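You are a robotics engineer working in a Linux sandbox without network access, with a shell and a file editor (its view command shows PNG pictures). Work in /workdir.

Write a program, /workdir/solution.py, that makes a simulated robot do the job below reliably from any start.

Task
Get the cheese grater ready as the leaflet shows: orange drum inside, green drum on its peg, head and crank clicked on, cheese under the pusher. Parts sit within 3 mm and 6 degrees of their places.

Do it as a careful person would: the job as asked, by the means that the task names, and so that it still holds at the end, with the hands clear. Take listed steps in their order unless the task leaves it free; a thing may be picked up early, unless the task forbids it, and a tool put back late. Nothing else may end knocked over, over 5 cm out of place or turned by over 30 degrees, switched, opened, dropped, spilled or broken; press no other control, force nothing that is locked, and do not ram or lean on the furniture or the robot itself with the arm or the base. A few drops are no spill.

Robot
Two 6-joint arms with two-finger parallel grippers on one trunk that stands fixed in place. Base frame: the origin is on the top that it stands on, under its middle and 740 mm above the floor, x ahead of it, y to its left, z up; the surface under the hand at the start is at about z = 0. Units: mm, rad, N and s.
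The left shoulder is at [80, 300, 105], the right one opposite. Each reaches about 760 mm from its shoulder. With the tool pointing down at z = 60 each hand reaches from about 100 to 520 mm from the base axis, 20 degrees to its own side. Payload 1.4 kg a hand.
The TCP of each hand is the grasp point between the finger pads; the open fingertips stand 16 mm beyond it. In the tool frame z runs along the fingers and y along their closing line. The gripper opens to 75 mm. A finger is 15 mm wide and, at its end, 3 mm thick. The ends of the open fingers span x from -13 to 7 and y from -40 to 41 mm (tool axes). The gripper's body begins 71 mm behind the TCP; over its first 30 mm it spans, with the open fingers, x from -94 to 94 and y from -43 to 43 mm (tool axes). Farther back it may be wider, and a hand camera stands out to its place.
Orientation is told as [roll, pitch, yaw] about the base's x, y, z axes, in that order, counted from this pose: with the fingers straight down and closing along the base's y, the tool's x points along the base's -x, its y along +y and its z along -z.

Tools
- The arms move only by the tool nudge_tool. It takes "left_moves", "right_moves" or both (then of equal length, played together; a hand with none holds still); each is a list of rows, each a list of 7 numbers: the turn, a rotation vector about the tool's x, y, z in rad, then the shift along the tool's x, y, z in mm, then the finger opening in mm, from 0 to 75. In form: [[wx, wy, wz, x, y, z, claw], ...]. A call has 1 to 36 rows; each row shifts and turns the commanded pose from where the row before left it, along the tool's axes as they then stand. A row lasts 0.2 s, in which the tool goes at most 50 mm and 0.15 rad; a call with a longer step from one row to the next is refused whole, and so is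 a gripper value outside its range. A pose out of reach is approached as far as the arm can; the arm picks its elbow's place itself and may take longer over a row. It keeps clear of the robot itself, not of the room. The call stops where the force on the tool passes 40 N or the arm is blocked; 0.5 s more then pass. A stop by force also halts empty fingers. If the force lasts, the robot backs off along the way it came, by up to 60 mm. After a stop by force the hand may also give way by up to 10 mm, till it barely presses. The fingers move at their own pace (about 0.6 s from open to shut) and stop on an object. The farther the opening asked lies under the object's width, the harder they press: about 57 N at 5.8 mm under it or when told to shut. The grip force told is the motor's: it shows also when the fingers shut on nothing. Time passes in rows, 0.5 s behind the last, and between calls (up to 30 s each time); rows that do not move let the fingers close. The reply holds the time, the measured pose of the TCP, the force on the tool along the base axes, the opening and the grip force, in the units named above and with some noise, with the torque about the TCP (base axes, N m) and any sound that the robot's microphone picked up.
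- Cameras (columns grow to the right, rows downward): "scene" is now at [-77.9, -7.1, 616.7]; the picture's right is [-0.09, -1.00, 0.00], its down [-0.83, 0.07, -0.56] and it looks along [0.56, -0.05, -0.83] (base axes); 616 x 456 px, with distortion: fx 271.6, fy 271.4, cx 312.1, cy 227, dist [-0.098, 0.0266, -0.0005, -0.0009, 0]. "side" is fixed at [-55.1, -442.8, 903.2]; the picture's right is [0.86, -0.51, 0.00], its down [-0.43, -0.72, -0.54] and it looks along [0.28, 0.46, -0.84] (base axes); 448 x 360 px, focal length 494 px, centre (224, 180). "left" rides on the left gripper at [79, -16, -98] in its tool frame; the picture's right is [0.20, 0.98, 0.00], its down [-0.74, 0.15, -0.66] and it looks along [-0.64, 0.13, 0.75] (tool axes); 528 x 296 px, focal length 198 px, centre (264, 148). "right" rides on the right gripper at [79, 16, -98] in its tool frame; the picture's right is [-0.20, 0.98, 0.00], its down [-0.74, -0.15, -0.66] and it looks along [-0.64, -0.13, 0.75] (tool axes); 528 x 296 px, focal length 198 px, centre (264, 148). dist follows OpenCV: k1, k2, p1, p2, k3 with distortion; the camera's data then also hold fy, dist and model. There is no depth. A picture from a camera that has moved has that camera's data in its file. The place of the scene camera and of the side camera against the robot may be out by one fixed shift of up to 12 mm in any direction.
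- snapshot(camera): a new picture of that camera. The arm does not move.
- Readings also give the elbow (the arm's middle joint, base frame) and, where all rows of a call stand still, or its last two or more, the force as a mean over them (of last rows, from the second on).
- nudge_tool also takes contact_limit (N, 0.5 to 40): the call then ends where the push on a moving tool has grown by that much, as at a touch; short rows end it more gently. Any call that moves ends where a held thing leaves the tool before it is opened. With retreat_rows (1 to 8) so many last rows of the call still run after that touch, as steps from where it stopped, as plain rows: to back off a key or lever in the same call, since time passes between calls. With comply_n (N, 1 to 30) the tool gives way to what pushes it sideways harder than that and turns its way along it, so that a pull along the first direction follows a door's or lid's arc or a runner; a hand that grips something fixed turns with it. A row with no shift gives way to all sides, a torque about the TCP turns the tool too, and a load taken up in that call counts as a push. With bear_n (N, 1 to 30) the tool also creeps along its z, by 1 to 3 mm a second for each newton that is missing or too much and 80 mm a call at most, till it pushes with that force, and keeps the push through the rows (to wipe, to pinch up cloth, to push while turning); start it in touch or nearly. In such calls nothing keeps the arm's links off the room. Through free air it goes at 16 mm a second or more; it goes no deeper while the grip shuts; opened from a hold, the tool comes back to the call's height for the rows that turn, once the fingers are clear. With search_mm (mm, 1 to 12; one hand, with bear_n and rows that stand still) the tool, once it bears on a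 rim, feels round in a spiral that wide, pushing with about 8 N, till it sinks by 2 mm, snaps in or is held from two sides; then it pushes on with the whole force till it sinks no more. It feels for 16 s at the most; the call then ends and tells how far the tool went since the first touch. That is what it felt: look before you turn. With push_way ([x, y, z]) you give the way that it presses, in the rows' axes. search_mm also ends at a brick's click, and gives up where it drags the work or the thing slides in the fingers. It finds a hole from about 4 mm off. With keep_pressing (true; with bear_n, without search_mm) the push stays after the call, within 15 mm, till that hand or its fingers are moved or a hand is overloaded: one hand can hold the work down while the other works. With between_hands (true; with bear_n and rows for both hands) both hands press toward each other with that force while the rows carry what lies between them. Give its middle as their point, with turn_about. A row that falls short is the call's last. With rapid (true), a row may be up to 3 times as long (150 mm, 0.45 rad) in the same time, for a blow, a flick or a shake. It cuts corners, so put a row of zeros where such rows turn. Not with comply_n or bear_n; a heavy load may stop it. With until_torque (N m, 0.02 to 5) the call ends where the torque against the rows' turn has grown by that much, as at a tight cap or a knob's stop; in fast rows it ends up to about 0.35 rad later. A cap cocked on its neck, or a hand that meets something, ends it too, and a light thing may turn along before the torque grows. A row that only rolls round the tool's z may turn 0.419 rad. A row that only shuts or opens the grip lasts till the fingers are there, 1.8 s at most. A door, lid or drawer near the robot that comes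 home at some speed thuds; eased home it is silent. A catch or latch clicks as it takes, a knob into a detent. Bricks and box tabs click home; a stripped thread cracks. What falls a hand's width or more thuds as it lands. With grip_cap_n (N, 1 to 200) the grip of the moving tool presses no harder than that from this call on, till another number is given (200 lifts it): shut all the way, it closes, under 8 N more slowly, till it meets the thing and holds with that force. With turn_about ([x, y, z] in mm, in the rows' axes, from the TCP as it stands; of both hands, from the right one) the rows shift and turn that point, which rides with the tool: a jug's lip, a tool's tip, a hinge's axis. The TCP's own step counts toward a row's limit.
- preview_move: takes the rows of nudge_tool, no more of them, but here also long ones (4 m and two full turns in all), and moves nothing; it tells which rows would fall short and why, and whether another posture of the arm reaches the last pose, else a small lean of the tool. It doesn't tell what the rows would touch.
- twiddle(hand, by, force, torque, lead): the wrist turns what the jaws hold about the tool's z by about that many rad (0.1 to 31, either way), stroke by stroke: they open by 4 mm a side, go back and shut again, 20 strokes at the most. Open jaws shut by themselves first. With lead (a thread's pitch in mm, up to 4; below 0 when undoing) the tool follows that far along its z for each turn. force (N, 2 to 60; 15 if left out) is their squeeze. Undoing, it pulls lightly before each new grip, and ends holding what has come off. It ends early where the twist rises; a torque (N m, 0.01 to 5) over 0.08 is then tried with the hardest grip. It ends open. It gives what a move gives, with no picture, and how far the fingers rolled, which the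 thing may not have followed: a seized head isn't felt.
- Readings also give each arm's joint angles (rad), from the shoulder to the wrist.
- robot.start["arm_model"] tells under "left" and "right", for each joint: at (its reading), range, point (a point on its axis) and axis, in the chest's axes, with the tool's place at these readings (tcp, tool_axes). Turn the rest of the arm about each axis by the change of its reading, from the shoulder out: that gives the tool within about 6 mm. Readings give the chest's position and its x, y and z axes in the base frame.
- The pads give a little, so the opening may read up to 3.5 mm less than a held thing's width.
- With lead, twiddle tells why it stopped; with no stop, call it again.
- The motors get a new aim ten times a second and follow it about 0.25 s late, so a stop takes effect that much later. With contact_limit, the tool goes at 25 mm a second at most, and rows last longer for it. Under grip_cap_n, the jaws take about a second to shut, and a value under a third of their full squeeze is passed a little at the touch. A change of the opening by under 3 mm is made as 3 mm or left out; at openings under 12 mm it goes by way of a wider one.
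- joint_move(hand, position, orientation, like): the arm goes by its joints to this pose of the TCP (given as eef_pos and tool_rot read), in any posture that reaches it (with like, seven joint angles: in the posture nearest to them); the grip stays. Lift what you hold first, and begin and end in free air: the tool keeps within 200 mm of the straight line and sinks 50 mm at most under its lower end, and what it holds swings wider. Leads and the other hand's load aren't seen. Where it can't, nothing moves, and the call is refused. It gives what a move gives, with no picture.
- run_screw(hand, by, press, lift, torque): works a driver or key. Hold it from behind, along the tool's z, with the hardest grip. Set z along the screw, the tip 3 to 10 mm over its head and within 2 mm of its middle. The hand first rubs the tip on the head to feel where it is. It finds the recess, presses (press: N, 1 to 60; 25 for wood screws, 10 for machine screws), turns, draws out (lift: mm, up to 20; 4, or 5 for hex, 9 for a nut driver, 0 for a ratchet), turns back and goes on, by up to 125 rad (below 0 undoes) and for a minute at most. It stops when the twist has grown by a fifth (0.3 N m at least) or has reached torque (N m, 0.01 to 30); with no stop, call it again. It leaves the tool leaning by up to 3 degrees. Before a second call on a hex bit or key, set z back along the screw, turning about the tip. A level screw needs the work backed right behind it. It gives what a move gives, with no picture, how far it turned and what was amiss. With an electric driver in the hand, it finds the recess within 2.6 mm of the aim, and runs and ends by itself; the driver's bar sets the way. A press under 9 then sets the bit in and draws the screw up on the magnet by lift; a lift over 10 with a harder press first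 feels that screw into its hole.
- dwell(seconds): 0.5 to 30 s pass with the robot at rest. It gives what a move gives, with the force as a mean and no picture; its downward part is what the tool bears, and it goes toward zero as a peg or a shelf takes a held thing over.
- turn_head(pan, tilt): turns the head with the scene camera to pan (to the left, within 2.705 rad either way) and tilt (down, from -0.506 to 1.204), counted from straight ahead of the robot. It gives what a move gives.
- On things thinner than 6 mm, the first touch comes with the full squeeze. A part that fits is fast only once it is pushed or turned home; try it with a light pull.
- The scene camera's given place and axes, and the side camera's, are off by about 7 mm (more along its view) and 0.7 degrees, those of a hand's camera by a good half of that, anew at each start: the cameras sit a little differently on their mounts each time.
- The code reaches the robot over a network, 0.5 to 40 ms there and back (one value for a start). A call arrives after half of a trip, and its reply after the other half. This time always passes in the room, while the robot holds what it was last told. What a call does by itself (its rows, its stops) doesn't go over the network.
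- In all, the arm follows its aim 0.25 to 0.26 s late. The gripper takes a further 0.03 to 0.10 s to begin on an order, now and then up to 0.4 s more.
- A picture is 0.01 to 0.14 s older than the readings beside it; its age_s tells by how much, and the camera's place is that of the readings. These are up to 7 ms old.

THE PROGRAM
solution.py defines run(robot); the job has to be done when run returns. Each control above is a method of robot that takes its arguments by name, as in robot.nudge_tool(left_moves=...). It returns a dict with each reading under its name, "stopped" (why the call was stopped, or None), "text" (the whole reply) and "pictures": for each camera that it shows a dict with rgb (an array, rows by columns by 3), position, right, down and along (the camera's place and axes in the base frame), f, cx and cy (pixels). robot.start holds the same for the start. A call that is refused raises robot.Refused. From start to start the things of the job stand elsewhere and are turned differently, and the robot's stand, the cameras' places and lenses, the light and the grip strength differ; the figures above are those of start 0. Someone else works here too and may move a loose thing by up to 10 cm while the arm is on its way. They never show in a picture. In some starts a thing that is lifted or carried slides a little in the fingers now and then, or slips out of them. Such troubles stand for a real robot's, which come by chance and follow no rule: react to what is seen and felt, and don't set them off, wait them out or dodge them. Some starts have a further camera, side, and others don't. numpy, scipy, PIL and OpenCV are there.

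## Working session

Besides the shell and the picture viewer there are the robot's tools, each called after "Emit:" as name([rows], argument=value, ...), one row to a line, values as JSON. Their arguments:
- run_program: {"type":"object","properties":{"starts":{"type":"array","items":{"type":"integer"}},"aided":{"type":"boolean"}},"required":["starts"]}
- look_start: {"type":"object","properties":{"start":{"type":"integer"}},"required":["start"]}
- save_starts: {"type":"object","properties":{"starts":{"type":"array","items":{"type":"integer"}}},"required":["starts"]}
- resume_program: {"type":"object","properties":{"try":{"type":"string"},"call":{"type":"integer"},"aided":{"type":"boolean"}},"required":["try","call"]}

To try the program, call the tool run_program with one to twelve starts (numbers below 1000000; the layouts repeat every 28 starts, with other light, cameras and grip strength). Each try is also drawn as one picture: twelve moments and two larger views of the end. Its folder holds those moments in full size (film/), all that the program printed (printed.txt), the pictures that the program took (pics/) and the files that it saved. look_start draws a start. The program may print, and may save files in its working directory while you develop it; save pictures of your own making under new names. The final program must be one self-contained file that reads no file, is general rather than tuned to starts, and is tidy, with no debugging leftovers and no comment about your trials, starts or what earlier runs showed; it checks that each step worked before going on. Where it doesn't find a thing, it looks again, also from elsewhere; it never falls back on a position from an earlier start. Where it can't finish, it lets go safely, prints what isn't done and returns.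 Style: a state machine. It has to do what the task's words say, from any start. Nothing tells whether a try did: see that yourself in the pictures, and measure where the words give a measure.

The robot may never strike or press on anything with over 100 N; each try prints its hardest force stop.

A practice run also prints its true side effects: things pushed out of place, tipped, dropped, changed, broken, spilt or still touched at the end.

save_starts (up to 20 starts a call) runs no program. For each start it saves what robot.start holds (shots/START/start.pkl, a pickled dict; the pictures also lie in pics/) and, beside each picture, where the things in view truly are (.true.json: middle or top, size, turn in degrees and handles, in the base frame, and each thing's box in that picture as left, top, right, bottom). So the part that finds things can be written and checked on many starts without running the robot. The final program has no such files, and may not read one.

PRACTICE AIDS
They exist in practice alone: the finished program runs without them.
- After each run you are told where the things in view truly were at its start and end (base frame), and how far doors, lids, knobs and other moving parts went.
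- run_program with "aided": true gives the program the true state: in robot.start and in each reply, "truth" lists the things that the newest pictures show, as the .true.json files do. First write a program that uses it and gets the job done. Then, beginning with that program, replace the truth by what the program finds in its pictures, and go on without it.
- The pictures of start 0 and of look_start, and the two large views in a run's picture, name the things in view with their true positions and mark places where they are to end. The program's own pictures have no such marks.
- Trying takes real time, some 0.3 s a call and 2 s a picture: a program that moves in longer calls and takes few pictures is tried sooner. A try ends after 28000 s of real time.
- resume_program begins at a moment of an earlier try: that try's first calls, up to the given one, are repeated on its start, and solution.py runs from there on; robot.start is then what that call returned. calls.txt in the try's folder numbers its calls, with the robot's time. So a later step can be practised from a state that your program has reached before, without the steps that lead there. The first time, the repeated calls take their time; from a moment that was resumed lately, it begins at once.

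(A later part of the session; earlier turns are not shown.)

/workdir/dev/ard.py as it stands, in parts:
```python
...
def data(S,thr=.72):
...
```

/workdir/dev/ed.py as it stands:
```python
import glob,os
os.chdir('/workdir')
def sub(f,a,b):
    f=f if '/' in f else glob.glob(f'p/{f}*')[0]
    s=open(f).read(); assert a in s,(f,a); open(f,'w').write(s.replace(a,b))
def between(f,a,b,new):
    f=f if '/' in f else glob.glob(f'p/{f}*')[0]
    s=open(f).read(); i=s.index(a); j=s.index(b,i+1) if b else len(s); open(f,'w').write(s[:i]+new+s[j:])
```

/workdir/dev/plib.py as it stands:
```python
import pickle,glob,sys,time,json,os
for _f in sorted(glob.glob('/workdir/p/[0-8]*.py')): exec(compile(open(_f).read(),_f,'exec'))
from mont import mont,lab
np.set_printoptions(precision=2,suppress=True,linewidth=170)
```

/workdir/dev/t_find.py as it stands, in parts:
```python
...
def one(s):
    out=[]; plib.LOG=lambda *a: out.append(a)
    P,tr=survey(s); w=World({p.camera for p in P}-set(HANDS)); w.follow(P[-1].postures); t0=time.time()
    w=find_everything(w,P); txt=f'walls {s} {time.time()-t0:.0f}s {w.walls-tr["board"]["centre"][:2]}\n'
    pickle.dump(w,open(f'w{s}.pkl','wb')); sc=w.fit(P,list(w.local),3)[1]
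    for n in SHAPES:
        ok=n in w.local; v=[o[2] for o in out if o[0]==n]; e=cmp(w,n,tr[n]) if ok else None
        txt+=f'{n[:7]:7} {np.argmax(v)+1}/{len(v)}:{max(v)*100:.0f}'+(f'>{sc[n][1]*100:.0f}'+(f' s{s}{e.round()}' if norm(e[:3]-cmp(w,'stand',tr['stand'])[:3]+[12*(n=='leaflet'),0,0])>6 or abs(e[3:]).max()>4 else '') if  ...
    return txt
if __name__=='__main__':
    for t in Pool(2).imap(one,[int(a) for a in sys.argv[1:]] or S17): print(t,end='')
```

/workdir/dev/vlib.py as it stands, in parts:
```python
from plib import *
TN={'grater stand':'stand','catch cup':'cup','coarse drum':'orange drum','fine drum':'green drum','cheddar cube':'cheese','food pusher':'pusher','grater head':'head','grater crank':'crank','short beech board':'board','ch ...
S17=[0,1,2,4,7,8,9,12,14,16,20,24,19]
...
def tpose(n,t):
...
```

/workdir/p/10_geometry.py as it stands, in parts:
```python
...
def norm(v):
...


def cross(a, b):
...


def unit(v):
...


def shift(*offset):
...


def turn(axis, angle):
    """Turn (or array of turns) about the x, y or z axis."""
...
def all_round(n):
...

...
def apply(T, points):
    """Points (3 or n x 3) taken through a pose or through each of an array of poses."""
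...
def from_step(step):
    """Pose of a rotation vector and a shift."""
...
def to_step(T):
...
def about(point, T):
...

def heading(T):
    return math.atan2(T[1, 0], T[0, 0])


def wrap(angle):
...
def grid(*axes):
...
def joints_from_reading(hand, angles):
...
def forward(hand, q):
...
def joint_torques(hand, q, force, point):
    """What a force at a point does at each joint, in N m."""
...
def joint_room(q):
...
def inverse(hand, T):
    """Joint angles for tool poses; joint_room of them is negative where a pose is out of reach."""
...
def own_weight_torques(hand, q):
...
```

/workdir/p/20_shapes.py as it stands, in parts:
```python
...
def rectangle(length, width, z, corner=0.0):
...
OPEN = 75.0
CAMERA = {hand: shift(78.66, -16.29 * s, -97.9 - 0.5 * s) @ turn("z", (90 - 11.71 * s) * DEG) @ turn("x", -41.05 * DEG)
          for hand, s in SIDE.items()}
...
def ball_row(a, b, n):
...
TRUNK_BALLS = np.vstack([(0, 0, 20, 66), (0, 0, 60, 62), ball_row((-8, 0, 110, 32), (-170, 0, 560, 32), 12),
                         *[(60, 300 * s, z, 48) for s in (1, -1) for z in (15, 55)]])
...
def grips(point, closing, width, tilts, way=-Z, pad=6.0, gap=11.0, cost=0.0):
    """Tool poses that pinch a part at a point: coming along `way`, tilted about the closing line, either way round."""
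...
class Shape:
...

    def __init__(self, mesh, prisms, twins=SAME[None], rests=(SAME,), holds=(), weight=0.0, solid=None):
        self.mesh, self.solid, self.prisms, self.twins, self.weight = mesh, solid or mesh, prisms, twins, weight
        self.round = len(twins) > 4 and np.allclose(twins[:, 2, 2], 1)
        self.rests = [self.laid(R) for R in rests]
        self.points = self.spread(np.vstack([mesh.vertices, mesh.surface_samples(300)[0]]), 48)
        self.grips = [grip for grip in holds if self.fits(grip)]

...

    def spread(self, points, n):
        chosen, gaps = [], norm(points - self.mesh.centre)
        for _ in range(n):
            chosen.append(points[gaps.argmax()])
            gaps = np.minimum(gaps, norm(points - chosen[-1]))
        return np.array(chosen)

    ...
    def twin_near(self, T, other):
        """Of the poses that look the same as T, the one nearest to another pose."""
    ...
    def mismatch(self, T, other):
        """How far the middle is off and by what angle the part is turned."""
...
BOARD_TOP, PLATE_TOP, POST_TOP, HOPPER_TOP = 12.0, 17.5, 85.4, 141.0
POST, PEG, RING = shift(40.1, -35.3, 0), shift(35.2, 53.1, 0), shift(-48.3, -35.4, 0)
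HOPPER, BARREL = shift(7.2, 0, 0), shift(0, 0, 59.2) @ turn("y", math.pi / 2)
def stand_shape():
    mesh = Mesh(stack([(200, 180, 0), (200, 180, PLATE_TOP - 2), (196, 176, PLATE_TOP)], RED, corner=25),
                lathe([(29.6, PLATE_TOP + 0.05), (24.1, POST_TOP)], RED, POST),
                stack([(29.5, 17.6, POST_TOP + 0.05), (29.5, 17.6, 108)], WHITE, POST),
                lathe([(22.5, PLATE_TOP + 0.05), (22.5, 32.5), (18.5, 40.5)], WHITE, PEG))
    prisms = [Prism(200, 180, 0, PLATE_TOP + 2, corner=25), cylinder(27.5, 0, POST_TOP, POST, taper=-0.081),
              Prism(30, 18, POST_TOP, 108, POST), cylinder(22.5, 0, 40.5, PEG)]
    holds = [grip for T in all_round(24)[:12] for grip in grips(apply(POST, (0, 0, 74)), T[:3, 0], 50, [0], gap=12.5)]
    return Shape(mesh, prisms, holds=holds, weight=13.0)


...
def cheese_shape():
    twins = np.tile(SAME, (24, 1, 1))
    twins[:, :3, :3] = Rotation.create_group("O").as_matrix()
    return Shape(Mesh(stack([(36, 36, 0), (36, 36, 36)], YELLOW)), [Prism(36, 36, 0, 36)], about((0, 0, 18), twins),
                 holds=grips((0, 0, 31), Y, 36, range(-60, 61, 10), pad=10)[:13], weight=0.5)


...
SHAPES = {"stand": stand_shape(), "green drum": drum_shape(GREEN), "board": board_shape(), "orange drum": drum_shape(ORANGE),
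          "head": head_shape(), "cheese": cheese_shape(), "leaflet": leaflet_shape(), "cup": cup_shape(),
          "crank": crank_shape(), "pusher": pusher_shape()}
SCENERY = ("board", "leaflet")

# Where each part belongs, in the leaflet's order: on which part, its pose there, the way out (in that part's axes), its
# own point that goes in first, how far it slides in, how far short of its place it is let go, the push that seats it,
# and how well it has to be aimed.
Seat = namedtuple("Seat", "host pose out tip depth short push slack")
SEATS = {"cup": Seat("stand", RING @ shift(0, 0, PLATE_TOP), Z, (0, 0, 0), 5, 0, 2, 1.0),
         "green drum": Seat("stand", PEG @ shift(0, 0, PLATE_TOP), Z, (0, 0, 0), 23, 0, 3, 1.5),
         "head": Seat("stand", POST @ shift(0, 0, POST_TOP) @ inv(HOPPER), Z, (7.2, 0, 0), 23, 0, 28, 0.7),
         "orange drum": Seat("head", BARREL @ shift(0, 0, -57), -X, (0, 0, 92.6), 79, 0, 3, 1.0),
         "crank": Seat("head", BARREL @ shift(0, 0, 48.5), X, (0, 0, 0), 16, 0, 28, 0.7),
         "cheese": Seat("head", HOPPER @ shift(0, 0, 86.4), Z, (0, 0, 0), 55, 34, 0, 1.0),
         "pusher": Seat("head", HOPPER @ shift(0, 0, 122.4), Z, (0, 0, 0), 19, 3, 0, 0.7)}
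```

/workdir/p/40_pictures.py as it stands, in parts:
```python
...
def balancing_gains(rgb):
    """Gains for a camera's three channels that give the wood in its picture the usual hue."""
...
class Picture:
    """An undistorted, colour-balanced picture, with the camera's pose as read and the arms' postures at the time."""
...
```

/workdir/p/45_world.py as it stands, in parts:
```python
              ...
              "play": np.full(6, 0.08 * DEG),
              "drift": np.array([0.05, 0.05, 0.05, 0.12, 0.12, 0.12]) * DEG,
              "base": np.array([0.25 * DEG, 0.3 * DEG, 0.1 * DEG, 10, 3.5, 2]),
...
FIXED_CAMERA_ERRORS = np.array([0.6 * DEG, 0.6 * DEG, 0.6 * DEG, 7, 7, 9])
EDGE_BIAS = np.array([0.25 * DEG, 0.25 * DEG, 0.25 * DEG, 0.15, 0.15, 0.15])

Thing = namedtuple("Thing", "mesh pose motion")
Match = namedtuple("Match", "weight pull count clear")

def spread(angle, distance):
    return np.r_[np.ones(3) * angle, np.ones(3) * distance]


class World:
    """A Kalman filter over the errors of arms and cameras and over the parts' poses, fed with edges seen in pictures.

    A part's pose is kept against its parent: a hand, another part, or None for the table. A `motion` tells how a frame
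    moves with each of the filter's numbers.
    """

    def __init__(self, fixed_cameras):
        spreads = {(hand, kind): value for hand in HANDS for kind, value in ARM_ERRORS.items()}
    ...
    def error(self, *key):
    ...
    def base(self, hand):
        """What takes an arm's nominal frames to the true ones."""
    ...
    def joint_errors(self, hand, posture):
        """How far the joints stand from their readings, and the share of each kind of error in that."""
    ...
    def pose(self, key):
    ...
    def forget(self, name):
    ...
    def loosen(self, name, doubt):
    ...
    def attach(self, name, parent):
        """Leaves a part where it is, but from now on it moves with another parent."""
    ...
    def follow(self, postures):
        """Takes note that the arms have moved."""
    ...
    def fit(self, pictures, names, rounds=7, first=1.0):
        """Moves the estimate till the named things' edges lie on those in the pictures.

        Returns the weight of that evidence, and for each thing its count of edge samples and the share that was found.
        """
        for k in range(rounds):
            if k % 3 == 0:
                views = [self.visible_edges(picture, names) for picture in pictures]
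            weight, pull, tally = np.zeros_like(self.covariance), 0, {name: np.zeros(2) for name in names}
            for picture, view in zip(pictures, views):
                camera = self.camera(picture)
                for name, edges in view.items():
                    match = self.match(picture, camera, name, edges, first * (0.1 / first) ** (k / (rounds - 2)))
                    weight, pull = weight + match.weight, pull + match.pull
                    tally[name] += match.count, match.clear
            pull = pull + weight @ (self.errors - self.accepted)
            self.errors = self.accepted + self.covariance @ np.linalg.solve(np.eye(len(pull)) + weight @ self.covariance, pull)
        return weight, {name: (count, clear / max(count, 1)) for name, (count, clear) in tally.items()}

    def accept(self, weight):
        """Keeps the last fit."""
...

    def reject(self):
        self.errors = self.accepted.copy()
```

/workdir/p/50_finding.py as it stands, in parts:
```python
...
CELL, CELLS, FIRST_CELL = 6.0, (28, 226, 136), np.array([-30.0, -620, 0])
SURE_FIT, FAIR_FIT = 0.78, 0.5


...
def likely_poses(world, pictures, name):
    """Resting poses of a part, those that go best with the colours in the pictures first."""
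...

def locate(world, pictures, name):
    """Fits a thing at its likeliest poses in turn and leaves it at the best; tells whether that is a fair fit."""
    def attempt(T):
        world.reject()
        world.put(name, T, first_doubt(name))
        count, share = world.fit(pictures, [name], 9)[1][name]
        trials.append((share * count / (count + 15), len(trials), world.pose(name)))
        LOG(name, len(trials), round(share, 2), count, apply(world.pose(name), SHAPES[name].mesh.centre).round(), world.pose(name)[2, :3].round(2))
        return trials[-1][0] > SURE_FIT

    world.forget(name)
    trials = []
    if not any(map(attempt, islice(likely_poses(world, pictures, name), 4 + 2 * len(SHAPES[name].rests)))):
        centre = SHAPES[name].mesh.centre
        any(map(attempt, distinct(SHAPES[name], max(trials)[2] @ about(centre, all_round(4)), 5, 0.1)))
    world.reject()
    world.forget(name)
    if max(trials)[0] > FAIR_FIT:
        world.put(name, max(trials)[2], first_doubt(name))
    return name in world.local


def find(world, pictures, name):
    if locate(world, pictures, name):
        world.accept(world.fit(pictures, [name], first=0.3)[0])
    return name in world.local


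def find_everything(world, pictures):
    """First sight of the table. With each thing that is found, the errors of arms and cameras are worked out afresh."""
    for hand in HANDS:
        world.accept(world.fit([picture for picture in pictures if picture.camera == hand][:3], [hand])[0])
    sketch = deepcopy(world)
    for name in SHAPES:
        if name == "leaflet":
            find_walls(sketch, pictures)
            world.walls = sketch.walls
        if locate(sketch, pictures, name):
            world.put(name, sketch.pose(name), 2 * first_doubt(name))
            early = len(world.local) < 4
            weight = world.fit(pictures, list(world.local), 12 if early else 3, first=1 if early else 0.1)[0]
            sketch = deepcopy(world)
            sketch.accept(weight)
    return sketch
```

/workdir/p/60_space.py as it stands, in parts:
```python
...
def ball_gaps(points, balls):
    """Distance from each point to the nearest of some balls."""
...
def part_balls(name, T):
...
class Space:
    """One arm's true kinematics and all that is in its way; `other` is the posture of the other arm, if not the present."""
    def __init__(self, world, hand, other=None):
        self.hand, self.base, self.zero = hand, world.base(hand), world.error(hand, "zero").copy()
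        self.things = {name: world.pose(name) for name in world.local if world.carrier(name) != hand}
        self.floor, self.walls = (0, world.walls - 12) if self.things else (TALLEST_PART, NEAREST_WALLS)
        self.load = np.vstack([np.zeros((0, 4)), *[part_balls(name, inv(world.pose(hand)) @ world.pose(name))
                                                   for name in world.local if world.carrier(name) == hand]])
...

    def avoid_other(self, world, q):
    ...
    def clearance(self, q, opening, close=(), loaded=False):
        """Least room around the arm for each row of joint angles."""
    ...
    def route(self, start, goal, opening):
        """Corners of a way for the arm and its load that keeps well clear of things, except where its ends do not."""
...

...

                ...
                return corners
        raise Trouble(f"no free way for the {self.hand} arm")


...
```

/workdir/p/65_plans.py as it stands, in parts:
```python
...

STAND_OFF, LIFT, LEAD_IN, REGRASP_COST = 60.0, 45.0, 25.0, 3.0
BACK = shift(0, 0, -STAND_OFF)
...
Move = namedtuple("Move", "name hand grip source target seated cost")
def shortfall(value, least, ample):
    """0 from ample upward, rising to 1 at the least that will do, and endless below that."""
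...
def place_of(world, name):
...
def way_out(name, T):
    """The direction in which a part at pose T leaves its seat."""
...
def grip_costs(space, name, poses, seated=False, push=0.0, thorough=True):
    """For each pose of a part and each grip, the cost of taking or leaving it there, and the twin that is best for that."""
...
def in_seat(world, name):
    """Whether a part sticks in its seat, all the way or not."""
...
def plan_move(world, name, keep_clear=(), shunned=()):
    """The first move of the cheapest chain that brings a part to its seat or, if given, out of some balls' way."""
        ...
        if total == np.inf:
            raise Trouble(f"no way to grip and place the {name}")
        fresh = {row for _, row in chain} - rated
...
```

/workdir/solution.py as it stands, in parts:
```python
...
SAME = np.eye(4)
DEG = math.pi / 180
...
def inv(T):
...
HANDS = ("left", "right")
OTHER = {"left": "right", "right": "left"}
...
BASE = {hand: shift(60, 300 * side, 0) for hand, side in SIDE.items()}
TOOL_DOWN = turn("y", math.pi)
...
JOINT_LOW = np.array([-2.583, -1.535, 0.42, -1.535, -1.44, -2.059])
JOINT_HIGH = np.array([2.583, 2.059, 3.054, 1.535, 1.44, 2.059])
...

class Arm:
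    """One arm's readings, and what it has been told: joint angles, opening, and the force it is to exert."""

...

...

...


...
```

```bash
cd /workdir && df -h . | tail -1 && cat > p/30_body.py <<'E'
# ---------------------------------------------------------------- driving the arms

STIFFNESS = np.array([80.0, 80, 80, 10, 10, 10])
FRICTION_LAG = np.array([0.003, 0.009, 0.007, 0.009, 0.008, 0.007])
FORCE_STEP = 2.0
Posture = namedtuple("Posture", "q way width torque")


class Trouble(Exception):
    """A step did not go as planned."""


class Stopped(Trouble):
    """The robot cut a move short."""


class Arm:
    """One arm's readings, and what it has been told: joint angles, opening, and the force it is to exert."""

    def __init__(self, hand, reading):
        self.hand, self.way, self.trim = hand, np.zeros(6), np.zeros(6)
        self.force, self.force_now, self.force_at = np.zeros(3), np.zeros(3), np.zeros(3)
        self.read(reading)
        self.aim, self.goal, self.claw = self.q, self.q, min(OPEN, self.width)

    def read(self, reading):
        tool = shift(reading[self.hand + "_eef_pos"])
        tool[:3, :3] = Rotation.from_euler("xyz", reading[self.hand + "_tool_rot"]).as_matrix() @ TOOL_DOWN[:3, :3]
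        by_pose, by_joints = inverse(self.hand, tool), joints_from_reading(self.hand, reading[self.hand + "_joint angles"])
        self.q = by_joints + 0.7 * np.clip(by_pose - by_joints, -0.004, 0.004)
        self.width = reading[self.hand + "_grip_width"]

    def load(self, q):
        return joint_torques(self.hand, q, self.force_now, apply(forward(self.hand, q), self.force_at))

    def posture(self):
        return Posture(self.q, self.way, self.width, own_weight_torques(self.hand, self.q) - self.load(self.q))

    def row_to(self, before, q):
        """The row that brings the soft joints to q against friction and load."""
        self.goal, self.way = q, np.clip(self.way + (q - before) / 0.003, -1, 1)
        missing = self.force - self.force_now
        self.force_now = self.force_now + unit(missing) * min(norm(missing), FORCE_STEP)
        aim = q + self.way * FRICTION_LAG + self.load(q) / STIFFNESS + self.trim
        aim = np.clip(aim, JOINT_LOW + 0.012, JOINT_HIGH - 0.012)
        while True:
            step = to_step(inv(forward(self.hand, self.aim)) @ forward(self.hand, aim))
            if norm(step[:3]) < 0.149 and norm(step[3:]) < 49.5:
                self.aim = aim
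                return [*map(float, step), float(self.claw)]
            aim = aim + 0.1 * (self.aim - aim)


def paced(hand, corners, speed=1.0, least=1):
    """Joint angles, one set a row, along straight lines through the corners, starting and ending gently."""
    fine = np.vstack([np.linspace(a, b, 16)[:-1] for a, b in zip(corners, corners[1:])] + [corners[-1]])
    tools = forward(hand, fine)
    steps = to_step(inv(tools[:-1]) @ tools[1:])
    rows = np.max([norm(steps[:, :3]) / 0.125, norm(steps[:, 3:]) / 38, abs(np.diff(fine, axis=0)).max(1) / 0.18], axis=0)
    along = np.r_[0, np.cumsum(rows + 1e-9)] / speed
    n = max(least, int(along[-1] + 3) if along[-1] > 0.4 else 1)
    pace = np.minimum(np.minimum(np.arange(1, n + 1), np.arange(n, 0, -1)), 3)
    marks = np.cumsum(pace) / pace.sum() * along[-1]
    return np.column_stack([np.interp(marks, along, column) for column in fine.T])


class Body:
    """The robot's controls."""

    def __init__(self, robot):
        self.robot, self.clicks = robot, 0
        self.arms = {hand: Arm(hand, robot.start) for hand in HANDS}
        self.gains = {camera: balancing_gains(data["rgb"]) for camera, data in robot.start["pictures"].items()}
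        self.fixed_cameras = [camera for camera in self.gains if camera not in HANDS]

    def postures(self):
        return {hand: arm.posture() for hand, arm in self.arms.items()}

    def send(self, rows, **options):
        try:
            reply = self.robot.nudge_tool(**{hand + "_moves": moves for hand, moves in rows.items()}, **options)
        except self.robot.Refused as refusal:
            raise Trouble(f"a move was refused: {refusal}") from None
        self.clicks += any("click" in str(value) for key, value in reply.items() if "sound" in key)
        for hand, arm in self.arms.items():
            arm.read(reply)
            if reply["stopped"] or any(key.startswith(hand) and "reach" in key for key in reply):
                arm.aim = arm.q
        if reply["stopped"]:
            raise Stopped(reply["stopped"])

    def play(self, paths):
        """Runs the arms through their lists of joint angles together, and rests for a row."""
        n = max(map(len, paths.values())) + 1
        paths = {hand: np.vstack([self.arms[hand].q, path, *[path[-1]] * (n - len(path))]) for hand, path in paths.items()}
        for first in range(0, n, 36):
            self.send({hand: [self.arms[hand].row_to(*path[k:k + 2]) for k in range(first, min(n, first + 36))]
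                       for hand, path in paths.items()})

    def set_claw(self, hand, opening, squeeze=200):
        self.arms[hand].claw = float(opening)
        self.send({hand: [[0, 0, 0, 0, 0, 0, float(opening)]] * 3}, grip_cap_n=squeeze)

    def pictures(self, cameras):
        postures = self.postures()
        pictures = [Picture(camera, self.robot.snapshot(camera=camera)["pictures"][camera], self.gains[camera], postures)
                    for camera in cameras]
        for hand, arm in self.arms.items():
            arm.q = postures[hand].q
        return pictures


E
cd dev && python3 - <<'E'
from ed import *
sub('45','''    def reject(self):
        self.errors = self.accepted.copy()
''','''    def reject(self):
        self.errors = self.accepted.copy()

    def update(self, pictures, watched):
        """Takes in new pictures, allowing for a jolt to the watched parts; returns each thing's count and share of edges."""
        names = [*HANDS, *(name for name in self.local if name != "leaflet")]
        for name in self.local.keys() - SCENERY:
            self.loosen(name, CREEP)
        trial = deepcopy(self)
        scores = self.fit(pictures, names)[1]
        for name in watched:
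            trial.loosen(name, JOLT)
        for name, score in trial.fit(pictures, names, 9)[1].items() if watched else ():
            if name in watched and score.share > scores[name].share + 0.07:
                self.loosen(name, JOLT)
                self.errors[self.slots[name]], scores[name] = trial.error(name), score
        self.accept(self.fit(pictures, [name for name in names if scores[name].share > POOR_FIT], 4, first=0.2)[0])
        return scores
''')
sub('45','''Thing = namedtuple''','''CREEP, JOLT = spread(0.1 * DEG, 0.1), spread(4 * DEG, 4)
SURE_FIT, FAIR_FIT, POOR_FIT = 0.78, 0.5, 0.38

Score = namedtuple("Score", "count share")
Thing = namedtuple''')
sub('45','(count, clear / max(count, 1))','Score(count, clear / (count + 5))')
between('45','def spread(','class World','')
sub('45','''EDGE_BIAS = np.array([0.25 * DEG, 0.25 * DEG, 0.25 * DEG, 0.15, 0.15, 0.15])

''','EDGE_BIAS = spread(0.25 * DEG, 0.15)\n')
sub('45','np.array([0.05, 0.05, 0.05, 0.12, 0.12, 0.12])','np.array([0.08, 0.08, 0.08, 0.2, 0.2, 0.2])')
sub('10','def heading(T)','''def spread(angle, distance):
    return np.repeat([angle, distance], 3).astype(float)


def heading(T)''')
sub('50','SURE_FIT, FAIR_FIT = 0.78, 0.5\n','')
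sub('50','count / (count + 15)','count / (count + 10)')
sub('50','''        LOG(name, len(trials), round(share, 2), count, apply(world.pose(name), SHAPES[name].mesh.centre).round(), world.pose(name)[2, :3].round(2))
''','')
sub('50','''    world.forget(name)
    trials = []
    if not any(map(attempt, islice(likely_poses(world, pictures, name), 4 + 2 * len(SHAPES[name].rests)))):''','''    trials, guesses = [], [world.pose(name)] if name in world.local else []
    if name in SEATS and SEATS[name].host in world.local:
        guesses.append(place_of(world, name))
    world.forget(name)
    if not any(map(attempt, [*guesses, *islice(likely_poses(world, pictures, name), 4 + 2 * len(SHAPES[name].rests))])):''')
sub('20','''    holds = [grip for T in all_round(24)[:12] for grip in grips(apply(POST, (0, 0, 74)), T[:3, 0], 50, [0], gap=12.5)]''','''    holds = [grip for closing in all_round(24)[:12, :3, 0]
             for grip in grips(apply(POST, (0, 0, 72)), closing, 51, [0], gap=12, cost=4 * norm(cross(closing, unit(POST[:3, 3]))) ** 2)]''')
s=open('p/65_plans.py').read()
s+='''def plan_brace(world, name, hand):
    """A grip by which a hand can hold a seated part against a push."""
    shape, seat = SHAPES[name], place_of(world, name)
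    space = Space(world, hand, PARKED * MIRROR[OTHER[hand]])
    (costs,), (twins,) = grip_costs(space, name, seat[None], seated=True, push=SEATS["crank"].push)
    if costs.min() == np.inf:
        raise Trouble(f"no way to hold the {name}")
    return Move(name, hand, shape.grips[costs.argmin()], *[seat @ shape.twins[twins[costs.argmin()]]] * 2, True, costs.min())


def plan_view(world, hand, point, along, busy):
    """Joint angles from which a free hand sees a point from the side, across the directions `along`, or None.

    `busy` lists the postures that the other arm will take meanwhile.
    """
    space, rng, n = Space(world, hand), np.random.default_rng(0), 6000
    for q in busy:
        space.avoid_other(world, q)
    cameras = np.tile(SAME, (n, 1, 1))
    cameras[:, :3, :3] = Rotation.random(n, rng).as_matrix()
    cameras = shift(point) @ cameras @ shift(-rng.uniform((-0.25, -0.35, 1), (0.25, 0, 1), (n, 3)) * rng.uniform(150, 320, (n, 1)))
    q = space.joints(cameras @ inv(CAMERA[hand]))
    q, rays = q[joint_room(q) > 0.1], cameras[joint_room(q) > 0.1, :3, 3] - point
    sight = point + unit(rays)[:, None] * np.linspace(65, norm(rays), 10).T[..., None]
    blocked = np.minimum(space.gaps(sight, 0), ball_gaps(sight, space.balls)).min(1)
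    costs = (norm(rays) / 200 + 1.5 * ((unit(rays) @ np.transpose(along)) ** 2).sum(1) + shortfall(blocked, 0, 30)
             + shortfall(space.clearance(q, OPEN), 22, 45) + shortfall(q[:, 2], 0.5, 1.0))
    return q[costs.argmin()] if np.isfinite(costs).any() else None


# ---------------------------------------------------------------- where the stand should be

StandPlan = namedtuple("StandPlan", "move track blockers keep_clear")
BEST_SITE, SITE_LEEWAY, STAND_LIFT = np.array([310, 0, -103 * DEG]), np.array([80, 65, 12 * DEG]), 45.0


def site_cost(world, T):
    """How ill a pose of the stand suits the arms, which work on the head from both ends. It must be level on the board."""
    corners = apply(inv(world.pose("board")) @ T, rectangle(190, 170, 0))
    if (abs(corners[:, :2]) > SHAPES["board"].mesh.half[:2]).any() or abs(corners[:, 2] - BOARD_TOP).max() > 7:
        return np.inf
    return norm((np.r_[T[:2, 3], heading(T)] - BEST_SITE) / SITE_LEEWAY) ** 2


def stand_tracks(world):
    """Ways over the table from where the stand is to sites that suit, each with the cost of its site."""
    now, t = world.pose("stand"), np.linspace(0, 1, 19)
    for x, y, yaw in BEST_SITE + SITE_LEEWAY * grid(np.linspace(-1, 0.8, 10), np.linspace(-1.2, 0.8, 6), (-0.7, 0, 0.7)):
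        site = shift(x, y, BOARD_TOP) @ turn("z", yaw)
        cost = max(site_cost(world, shift(slip, 0, 0) @ site) for slip in (-12, 12))
        for early, late in ((0, 1), (0.5, 1), (0, 0.5)) if cost < 2.2 else ():
            turned, moved = np.interp(t, (early, late), (0, 1)), np.interp(t, (1 - late, 1 - early), (0, 1))
            places = np.c_[now[:2, 3] + np.outer(moved, site[:2, 3] - now[:2, 3]), np.full(len(t), BOARD_TOP)]
            yield cost, shift(places) @ turn("z", heading(now) + turned * wrap(yaw - heading(now)))


def plan_stand(world):
    """How to carry the stand to a good site, and which parts have to make way first."""
    shape, options = SHAPES["stand"], []
    outlines = {name: part_balls(name, world.pose(name)) for name in SEATS if not in_seat(world, name)}
    foot = apply(world.pose("leaflet"), np.linspace((-210, -90, 0), (210, -90, 0), 20))
    outlines["fixed"] = np.vstack([TRUNK_BALLS[TRUNK_BALLS[:, 2] < 100], np.c_[foot, np.full(20, 10)]])
    for cost, track in stand_tracks(world):
        gaps = {name: np.array([shape.prisms[0].distance(T, balls[:, :3] * (1, 1, 0) + 20 * Z) - balls[:, 3] for T in track]).min(1)
                for name, balls in outlines.items()}
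        blockers = [name for name, gap in gaps.items() if gap.min() < min(14, gap[0] - 1) or gap[-1] < 25]
        if "fixed" not in blockers:
            cramped = sum(shortfall(gap[1:].min(), -50, 60) for name, gap in gaps.items() if name not in blockers)
            options.append((cost + cramped + 2 * len(blockers), len(options), track, blockers))
    plans = []
    for cost, _, track, blockers in sorted(options)[:12]:
        for hand in HANDS:
            space = Space(world, hand, PARKED * MIRROR[OTHER[hand]]).but(stand=None, **dict.fromkeys(blockers))
            for grip in shape.grips:
                ends = np.array([world.pose("stand"), track[-1]]) @ grip.pose
                q = space.joints(np.vstack([shift(0, 0, STAND_LIFT) @ track @ grip.pose, ends, ends @ BACK]))
                if joint_room(q).min() > 0.04:
                    total = (cost + grip.cost + 3 * shortfall(joint_room(q).min(), 0.04, 0.25)
                             + 4 * shortfall(space.clearance(q, OPEN).min(), 4, 28))
                    swept = [np.c_[apply(T, rectangle(110, 90, 0)), np.full(4, 62)] for T in track[::2]]
                    swept.append(np.c_[apply(track[-1], ball_row((-150, -35, 0), (130, -35, 0), 4)), np.full(4, 60)])
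                    plans.append(StandPlan(Move("stand", hand, grip, world.pose("stand"), track[-1], False, total), track, blockers, swept))
    if not any(plan.move.cost < np.inf for plan in plans):
        raise Trouble("no way to move the stand")
    return min(plans, key=lambda plan: plan.move.cost)


'''
open('p/65_plans.py','w').write(s)
E
cat > ../p/70_skills.py <<'E'
# ---------------------------------------------------------------- looking and moving


class Observer(Body):
    """The robot with its picture of the world."""

    def __init__(self, robot):
        super().__init__(robot)
        self.world, self.doubted = World(self.fixed_cameras), set()
        self.world.follow(self.postures())

    def send(self, rows, **options):
        try:
            super().send(rows, **options)
        finally:
            self.world.follow(self.postures())

    def look(self, cameras, watched=()):
        """Brings the world up to date. The watched parts have to be seen where they are thought to be."""
        pictures = self.pictures(cameras)
        self.world.follow(self.postures())
        scores = self.world.update(pictures, watched)
        self.doubted -= {name for name, score in scores.items() if score.share > FAIR_FIT}
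        self.doubted |= {name for name in scores.keys() & SEATS if scores[name].count > 40 and scores[name].share < 0.2}
        lost = [name for name in watched if scores[name].share < POOR_FIT]
        if lost and len(cameras) < len(self.gains):
            return self.look(list(self.gains), watched)
        if lost:
            self.doubted.update(lost)
            raise Trouble(f"the {lost[0]} is not where it was")

    def trim(self, hand):
        """After a move through free air: allows for what the joints fell short by."""
        arm = self.arms[hand]
        arm.trim = np.clip(arm.trim + 0.6 * (arm.goal - arm.q), -0.06, 0.06)

    def travel(self, hand, q):
        arm = self.arms[hand]
        space = Space(self.world, hand)
        corners = [arm.q, *space.route(arm.q, q, max(arm.width, arm.claw))]
        arm.trim = np.zeros(6)
        self.play({hand: np.vstack([paced(hand, leg, 0.8 if len(space.load) else 1) for leg in zip(corners, corners[1:])])})
        self.trim(hand)

    def joints(self, hand, tools):
        q = Space(self.world, hand).joints(tools)
        if joint_room(q).min() < -0.03:
            raise Trouble(f"a pose is out of the {hand} arm's reach")
        return np.clip(q, JOINT_LOW + 0.015, JOINT_HIGH - 0.015)

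    def glide(self, hand, tool, speed=0.35, touch=False):
        """Takes the tool to a pose in a straight line."""
        arm, now = self.arms[hand], self.world.pose(hand)
        step = to_step(inv(now) @ tool)
        corners = self.joints(hand, np.array([now @ from_step(step * share) for share in np.linspace(0, 1, 6)]))
        self.play({hand: paced(hand, corners, speed, math.ceil(norm(arm.force - arm.force_now) / FORCE_STEP))})
        if not touch:
            self.trim(hand)

    def park(self, hand):
        if abs(self.arms[hand].q - PARKED * MIRROR[hand]).max() > 0.1:
            self.travel(hand, PARKED * MIRROR[hand])

    def overview(self, variant):
        """Pictures of the whole table from all cameras; each variant looks from other places."""
        pictures, rng = [], np.random.default_rng(variant)
        for hand in HANDS:
            self.park(hand)
        for hand in HANDS:
            for k, q in enumerate(OVERVIEWS * MIRROR[hand]):
                q = np.clip(q + rng.normal(size=6) * 40 * min(variant, 1) / JOINT_LEVERS, JOINT_LOW + 0.1, JOINT_HIGH - 0.1)
                if Space(self.world, hand).clearance(q[None], OPEN)[0] > 14:
                    self.arms[hand].claw = 14 if 0 < k < len(OVERVIEWS) - 1 else OPEN
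                    with suppress(NoWay):
                        self.travel(hand, q)
                        pictures += self.pictures([hand])
            self.park(hand)
        return pictures + self.pictures(self.fixed_cameras)

    def refresh(self, pictures):
        """Checks all things against an overview and searches it for those that have moved or are missing."""
        scores = self.world.update(pictures, list(self.world.local.keys() - SCENERY))
        gone = [name for name in SHAPES if name not in self.world.local or name in scores and scores[name].share < FAIR_FIT]
        last_seen = {name: self.world.pose(name) for name in gone if name in self.world.local}
        for name in gone:
            self.world.forget(name)
        for name in gone:
            find(self.world, pictures, name, last_seen.get(name))
        self.doubted = set()


# ---------------------------------------------------------------- handling the parts


class Worker(Observer):
    def tool_for(self, move, T):
        """The tool's pose that puts the held part at T, with the hand turned about as planned."""
        held = inv(self.world.pose(move.hand)) @ self.world.pose(move.name)
        return SHAPES[move.name].twin_near(T, move.target @ move.grip.pose @ held) @ inv(held)

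    def grip(self, move):
        """Brings the open fingers round a part by eye and shuts them."""
        name, hand, arm, shape = move.name, move.hand, self.arms[move.hand], SHAPES[move.name]

        def aim():
            if np.any(np.array(shape.mismatch(self.world.pose(name), move.source)) > (15, 0.2)):
                raise Trouble(f"the {name} has moved")
            return shape.twin_near(self.world.pose(name), move.source) @ move.grip.pose

        arm.claw = move.grip.opening
        self.travel(hand, self.joints(hand, aim() @ BACK))
        for back, leeway in ((BACK, (6, 3, 10)), (SAME, (2, 1.2, 2))):
            for attempt in range(4):
                if attempt or back is BACK:
                    self.look([hand], [name])
                if (abs(inv(aim() @ back) @ self.world.pose(hand))[:3, 3] < leeway).all():
                    break
                self.glide(hand, aim() @ back)
        self.set_claw(hand, 0, shape.squeeze)
        self.world.loosen(name, spread(1.5 * DEG, 1))
        if abs(arm.width + 1 - move.grip.width) > 5:
            raise Trouble(f"the fingers missed the {name}")

    def lift(self, move):
        name, hand, arm = move.name, move.hand, self.arms[move.hand]
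        up = Z * LIFT
        if name in SEATS and in_seat(self.world, name):
            up = way_out(name, place_of(self.world, name)) * (SEATS[name].depth + LEAD_IN - self.standing_out(name)[1])
        self.world.attach(name, hand)
        arm.force, arm.force_at = Z * SHAPES[name].weight, apply(self.world.local[name], SHAPES[name].mesh.centre)
        self.glide(hand, shift(up) @ self.world.pose(hand), 0.25)
        self.world.loosen(name, spread(DEG, 0.5) * max(1, SHAPES[name].weight / 2))
        self.look([hand], [name])

    def put_down(self, move, T):
        """Lowers the held part, which hangs over T, till it stands there."""
        self.look([move.hand], [move.name])
        self.glide(move.hand, self.tool_for(move, shift(0, 0, 10) @ T))
        self.look([move.hand], [move.name])
        self.glide(move.hand, self.tool_for(move, shift(0, 0, -2.5) @ T), 0.12, touch=True)

    def relax(self, hands):
        """Takes the force off the hands and lets them rest where they are."""
        for hand in hands:
            self.arms[hand].force = np.zeros(3)
        rows = 1 + int(max(norm(self.arms[hand].force_now) for hand in hands) / FORCE_STEP)
        self.play({hand: [self.arms[hand].q] * rows for hand in hands})

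    def let_go(self, move):
        self.relax([move.hand])
        self.world.attach(move.name, SEATS[move.name].host if move.seated else None)
        self.set_claw(move.hand, move.grip.opening)
        self.world.loosen(move.name, spread(2 * DEG, 1.5))
        self.back_off(move.hand)

    def back_off(self, hand):
        """Draws the fingers straight back, as far as the arm can."""
        tools = self.world.pose(hand) @ shift(np.outer(np.linspace(STAND_OFF, 0, 13), -Z))
        self.glide(hand, tools[(joint_room(Space(self.world, hand).joints(tools)) > 0.02).argmax()], 0.4)

    def carry_stand(self, move, track):
        """Carries the stand low along a track, holding it level, and sets it down at its end."""
        self.glide(move.hand, self.tool_for(move, shift(0, 0, STAND_LIFT - 15) @ track[0]), 0.25)
        self.look([move.hand], ["stand"])
        tools = [self.tool_for(move, shift(0, 0, STAND_LIFT - 15) @ T) for T in track]
        self.play({move.hand: paced(move.hand, self.joints(move.hand, np.array([self.world.pose(move.hand), *tools])), 0.7)})
        self.trim(move.hand)
        self.put_down(move, track[-1])

    def standing_out(self, name):
        """How far a part's leading point is aside of its way into the seat, and how far it still has to go."""
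        place = place_of(self.world, name)
        offset = apply(SHAPES[name].twin_near(self.world.pose(name), place) - place, SEATS[name].tip)
        out = way_out(name, place)
        return offset - out * (offset @ out), offset @ out

    def tool_at_seat(self, move, distance):
        place = place_of(self.world, move.name)
        return self.tool_for(move, shift(way_out(move.name, place) * distance) @ place)

    def approach_seat(self, move, watch):
        """Brings the held part before its seat, and the other hand's camera beside it; returns the cameras to go by."""
        seat, hand, other = SEATS[move.name], move.hand, OTHER[move.hand]
        self.travel(hand, self.joints(hand, self.tool_at_seat(move, seat.depth + seat.lead)))
        if watch:
            place, end = place_of(self.world, move.name), self.tool_at_seat(move, seat.short)
            out = way_out(move.name, place)
            mouth = apply(place, seat.tip) + out * (seat.depth + 15)
            own = unit(mouth - (end @ CAMERA[hand])[:3, 3])
            busy = Space(self.world, hand).joints(np.array([end, end @ BACK]))
            view = plan_view(self.world, other, mouth, [out, own - out * (own @ out)], busy)
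            if view is not None:
                self.arms[other].claw = OPEN
                with suppress(NoWay):
                    self.travel(other, view)

    def slide_in(self, move):
        """Aims the held part at its seat by eye and slides it in, drawing back and aiming anew where it catches."""
        name, hand, seat = move.name, move.hand, SEATS[move.name]
        bias, rng = np.zeros(3), np.random.default_rng(0)

        def go(distance, touch=False):
            self.glide(hand, shift(bias * touch) @ self.tool_at_seat(move, distance), 0.12 if touch else 0.2, touch)
            self.look(HANDS, [name, seat.host])
            return self.standing_out(name)

        self.look(HANDS, [name, seat.host])
        for attempt in range(8):
            for gap in (12, 9, 7, 6, 6):
                aside, out = go(seat.depth + gap)
                if norm(aside) < 1.5 * seat.slack and out < seat.depth + 11:
                    break
            before, (aside, out) = out, go(seat.depth - 10, True)
            if out < seat.depth - 4:
                while seat.short + 2 < out < before - 1.5:
                    before, (aside, out) = out, go(max(out - 30, seat.short - min(seat.push, 3)), True)
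                if out < seat.short + 2 + seat.push / 5 and norm(aside) < 2.5:
                    return
            place = place_of(self.world, name)
            bias = bias - 0.7 * aside + cross(rng.normal(size=3), way_out(name, place)) * 0.15 * attempt
        raise Trouble(f"the {name} does not go in")

    def press_home(self, move, against=None):
        """Pushes the held part ever harder till it clicks, while the hand `against` pushes back."""
        name, seat, clicks = move.name, SEATS[move.name], self.clicks
        out, tip = way_out(name, place_of(self.world, name)), apply(self.world.pose(name), seat.tip)
        hands = [move.hand] + [against] * bool(against)
        for force in np.linspace(0, seat.push, 5)[1:]:
            for hand in hands:
                self.arms[hand].force = -out * force if hand == move.hand else out * (force + 2)
                self.arms[hand].force_at = apply(inv(self.world.pose(hand)), tip)
            self.play({hand: [self.arms[hand].goal] * 6 for hand in hands})
            if self.clicks > clicks:
                break
        self.relax(hands)
        return self.clicks > clicks


E
cat > ../p/80_job.py <<'E'
# ---------------------------------------------------------------- the job

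CLICK_ON = {"head": None, "crank": "orange drum"}
MOST_TROUBLES, MOST_MOVES = 14, 45


class Job:
    """The state machine: each state does its work and returns the next state."""

    def __init__(self, robot):
        self.worker = Worker(robot)
        self.move = self.brace = self.stand_plan = None
        self.clicked, self.shunned = set(), {name: [] for name in SHAPES}
        self.troubles = self.moves = self.searches = 0

    @property
    def world(self):
        return self.worker.world

    def run(self):
        state = self.rise
        while state:
            try:
                state = state()
            except Trouble as trouble:
                self.troubles += 1
                print(f"{state.__name__}: {trouble}")
                state = self.recover if self.troubles < MOST_TROUBLES + 3 else self.report

    def is_done(self, name):
        if not self.world.local.keys() >= {name, SEATS[name].host}:
            return False
        distance, angle = SHAPES[name].mismatch(self.world.pose(name), place_of(self.world, name))
        return name in self.clicked and in_seat(self.world, name) if name in CLICK_ON else distance < 3 and angle < 6 * DEG

    def rise(self):
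        """Lifts both hands straight up from between the things, leaning them outward to reach the height."""
        paths = {}
        for hand, arm in self.worker.arms.items():
            T = forward(hand, arm.q)
            axis = unit(cross(T[:3, 3] - BASE[hand][:3, 3], Z))
            tools = [shift(0, 0, z) @ about(T[:3, 3], from_step([*(axis * z / 400), 0, 0, 0])) @ T for z in range(0, 121, 30)]
            paths[hand] = paced(hand, inverse(hand, np.array(tools)))
        self.worker.play(paths)
        return self.survey

    def survey(self):
        pictures = self.worker.overview(self.searches)
        if "stand" in self.world.local:
            self.worker.refresh(pictures)
        else:
            self.worker.world = find_everything(self.worker.fixed_cameras, pictures)
        missing = SHAPES.keys() - self.world.local.keys()
        self.searches = self.searches + 1 if missing else 0
        if missing:
            raise Trouble("not found: " + ", ".join(sorted(missing)))
        return self.choose

    def choose(self):
        """Decides on the next pick and place."""
        todo = [name for name in SEATS if not self.is_done(name)]
        self.move, self.moves = None, self.moves + 1
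        if not todo or self.moves > MOST_MOVES:
            return self.finish
        if self.worker.doubted:
            return self.survey
        if "head" in todo and site_cost(self.world, self.world.pose("stand")) > 3:
            self.stand_plan = plan = plan_stand(self.world)
            self.move = plan.move
            if plan.blockers:
                self.move = plan_move(self.world, plan.blockers[0], plan.keep_clear, self.shunned[plan.blockers[0]])
        else:
            self.move = plan_move(self.world, todo[0], shunned=self.shunned[todo[0]])
        return self.take

    def take(self):
        self.worker.park(OTHER[self.move.hand])
        self.worker.grip(self.move)
        self.worker.lift(self.move)
        return self.fit if self.move.seated else self.set_aside

    def set_aside(self):
        worker, move = self.worker, self.move
        if move.name == "stand":
            worker.carry_stand(move, self.stand_plan.track)
        else:
            worker.travel(move.hand, worker.joints(move.hand, worker.tool_for(move, shift(0, 0, LIFT) @ move.target)))
            worker.put_down(move, move.target)
        return self.release

    def fit(self):
        worker, move = self.worker, self.move
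        if CLICK_ON.get(move.name):
            self.brace = plan_brace(self.world, CLICK_ON[move.name], OTHER[move.hand])
            worker.grip(self.brace)
        worker.approach_seat(move, watch=not self.brace)
        worker.slide_in(move)
        if move.name in CLICK_ON and worker.press_home(move, self.brace and self.brace.hand):
            self.clicked.add(move.name)
        return self.release

    def release(self):
        worker, move = self.worker, self.move
        worker.let_go(move)
        if self.brace:
            worker.let_go(self.brace)
        self.move = self.brace = None
        if move.seated:
            self.world.local[move.name] = shift(-SEATS[move.name].out * SEATS[move.name].short) @ self.world.local[move.name]
        worker.look(HANDS, [move.name])
        return self.choose

    def recover(self):
        return self.report

    def finish(self):
        for hand in HANDS:
            self.worker.park(hand)
        return self.report

    def report(self):
        todo = [name for name in SEATS if not self.is_done(name)]
        print("Not done: " + ", ".join(todo) if todo else "The grater is ready.")


E
cat > ../p/90_run.py <<'E'
def run(robot):
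    Job(robot).run()
E
python3 - <<'E'
from ed import *
sub('30','''class Arm:''','''class NoWay(Trouble):
    """The planner sees no way to do something."""


class Arm:''')
sub('60','raise Trouble(f"no free','raise NoWay(f"no free')
sub('65','raise Trouble(','raise NoWay(')
sub('60','self.zero = hand, world.base(hand), world.error(hand, "zero").copy()','self.zero = hand, world.base(hand), world.joint_errors(hand, world.postures[hand])[0]')
sub('50','def locate(world, pictures, name):','def locate(world, pictures, name, last_seen=None):')
sub('50','[world.pose(name)] if name in world.local else []','[] if last_seen is None else [last_seen]')
sub('50','''def find(world, pictures, name):
    if locate(world, pictures, name):''','''def find(world, pictures, name, last_seen):
    if locate(world, pictures, name, last_seen):''')
sub('50','def find_everything(world, pictures):','def find_everything(fixed_cameras, pictures):')
sub('50','''afresh."""
''','''afresh."""
    world = World(fixed_cameras)
    world.follow(pictures[-1].postures)
''')
sub('dev/t_find.py','find_everything(w,P)','find_everything({p.camera for p in P}-set(HANDS),P)')
sub('20','weight=0.0, solid=None):','weight=0.0, solid=None, squeeze=200):')
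sub('20','''        self.round =''','''        self.squeeze = squeeze
        self.round =''')
sub('20','[:13], weight=0.5)','[:13], weight=0.5, squeeze=4)')
between('20','# Where each part belongs',None,'''# Where each part belongs, in the leaflet's order: on which part, its pose there, the way out (in that part's axes), its
# own point that goes in first, how far it slides in, from how much farther out it comes straight, how far short of its
# place it is let go, the push that seats it, and how well it has to be aimed.
Seat = namedtuple("Seat", "host pose out tip depth lead short push slack")
SEATS = {"cup": Seat("stand", RING @ shift(0, 0, PLATE_TOP), Z, (0, 0, 0), 8, 25, 0, 2, 1.0),
         "green drum": Seat("stand", PEG @ shift(0, 0, PLATE_TOP), Z, (0, 0, 0), 23, 25, 0, 3, 1.5),
         "head": Seat("stand", POST @ shift(0, 0, POST_TOP) @ inv(HOPPER), Z, (7.2, 0, 0), 23, 25, 0, 28, 0.7),
         "orange drum": Seat("head", BARREL @ shift(0, 0, -57), -X, (0, 0, 92.6), 79, 45, 0, 3, 1.0),
         "crank": Seat("head", BARREL @ shift(0, 0, 48.5), X, (0, 0, 0), 16, 25, 0, 28, 0.7),
         "cheese": Seat("head", HOPPER @ shift(0, 0, 86.4), Z, (0, 0, 0), 55, 25, 34, 0, 1.0),
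         "pusher": Seat("head", HOPPER @ shift(0, 0, 122.4), Z, (0, 0, 0), 19, 25, 3, 0, 0.7)}


''')
sub('65','STAND_OFF, LIFT, LEAD_IN, REGRASP_COST = 60.0, 45.0, 25.0, 3.0','STAND_OFF, LIFT, REGRASP_COST = 60.0, 45.0, 3.0')
sub('65','LEAD_IN','seat.lead'); sub('70','LEAD_IN','SEATS[name].lead')
E
cat > fake.py <<'E'
"""offline test of planning: perfect robot, no vision"""
import plib
from vlib import *
from multiprocessing import Pool
import io,contextlib,traceback
def truth(s):
    tr={}
    for f in glob.glob(f'/workdir/shots/{s}/**/*.true.json',recursive=True):
        d=json.load(open(f)); d=d['things'] if isinstance(d,dict) else d
        for t in d:
            if t['name'] in TN: tr[TN[t['name']]]=t
    return tr
def world_of(s,fixed):
    tr=truth(s); w=World(fixed); rng=np.random.default_rng(s)
    for n,t in tr.items():
        T=tpose(n,t)
        if t['tilt']>45 and n!='cheese':
            sh=SHAPES[n]; k=1 if n!='head' else {8:2,19:1,26:1,20:3}[s]
            T=shift(*t['centre'][:2],0)@turn('z',t['yaw']*DEG if n!='orange drum' else rng.uniform(0,7))@sh.rests[k]
        w.put(n,T,spread(0,0))
    w.walls=np.array(tr['board']['centre'][:2])+[400,600.]
    for h in HANDS: w.errors[w.slots[h,'zero']]=rng.normal(size=6)*ARM_ERRORS['zero']
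    w.accepted=w.errors.copy(); return w
class R:
    def __init__(s,k): s.start=pickle.load(open(f'/workdir/shots/{k}/start.pkl','rb'))
def one(s):
    N=[0,0]
    def send(self,rows,**o):
        N[0]+=1; N[1]+=max(map(len,rows.values()))
        for h in rows:
            a=self.arms[h]; a.q=a.goal; a.width=a.claw or (j.brace if j.brace and j.brace.hand==h else j.move).grip.width
            if norm(a.force_now)>13.5: self.clicks+=1
    Body.send=send; Observer.look=lambda *a:None; Body.pictures=lambda *a:[]
    def fe(fixed,p): w=world_of(s,fixed); w.follow(j.worker.postures()); return w
    plib.find_everything=fe
    out=io.StringIO(); t0=time.time(); j=Job(R(s)); tk=j.take
    def take():
        m=j.move; print(f"{m.name[:3]}{'' if m.seated else '~'}{m.hand[0].upper()}{m.cost:.0f}",end=' '); return tk()
    j.take=take
    with contextlib.redirect_stdout(out):
        try: j.run()
        except Exception: print(traceback.format_exc()[-900:])
    return f'{s} {time.time()-t0:.0f}s {N} '+out.getvalue()
if __name__=='__main__':
    for t in Pool(2).imap(one,[int(a) for a in sys.argv[1:]] or range(28)): print(t,end='',flush=True)
E
OMP_NUM_THREADS=1 python3 fake.py 0 1
```

```text
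/dev/vda        252G  2.1G   80G   3% /
0 1s [1, 7] survey: no free way for the left arm
Not done: cup, green drum, head, orange drum, crank, cheese, pusher
1 1s [1, 7] survey: no free way for the left arm
Not done: cup, green drum, head, orange drum, crank, cheese, pusher
```

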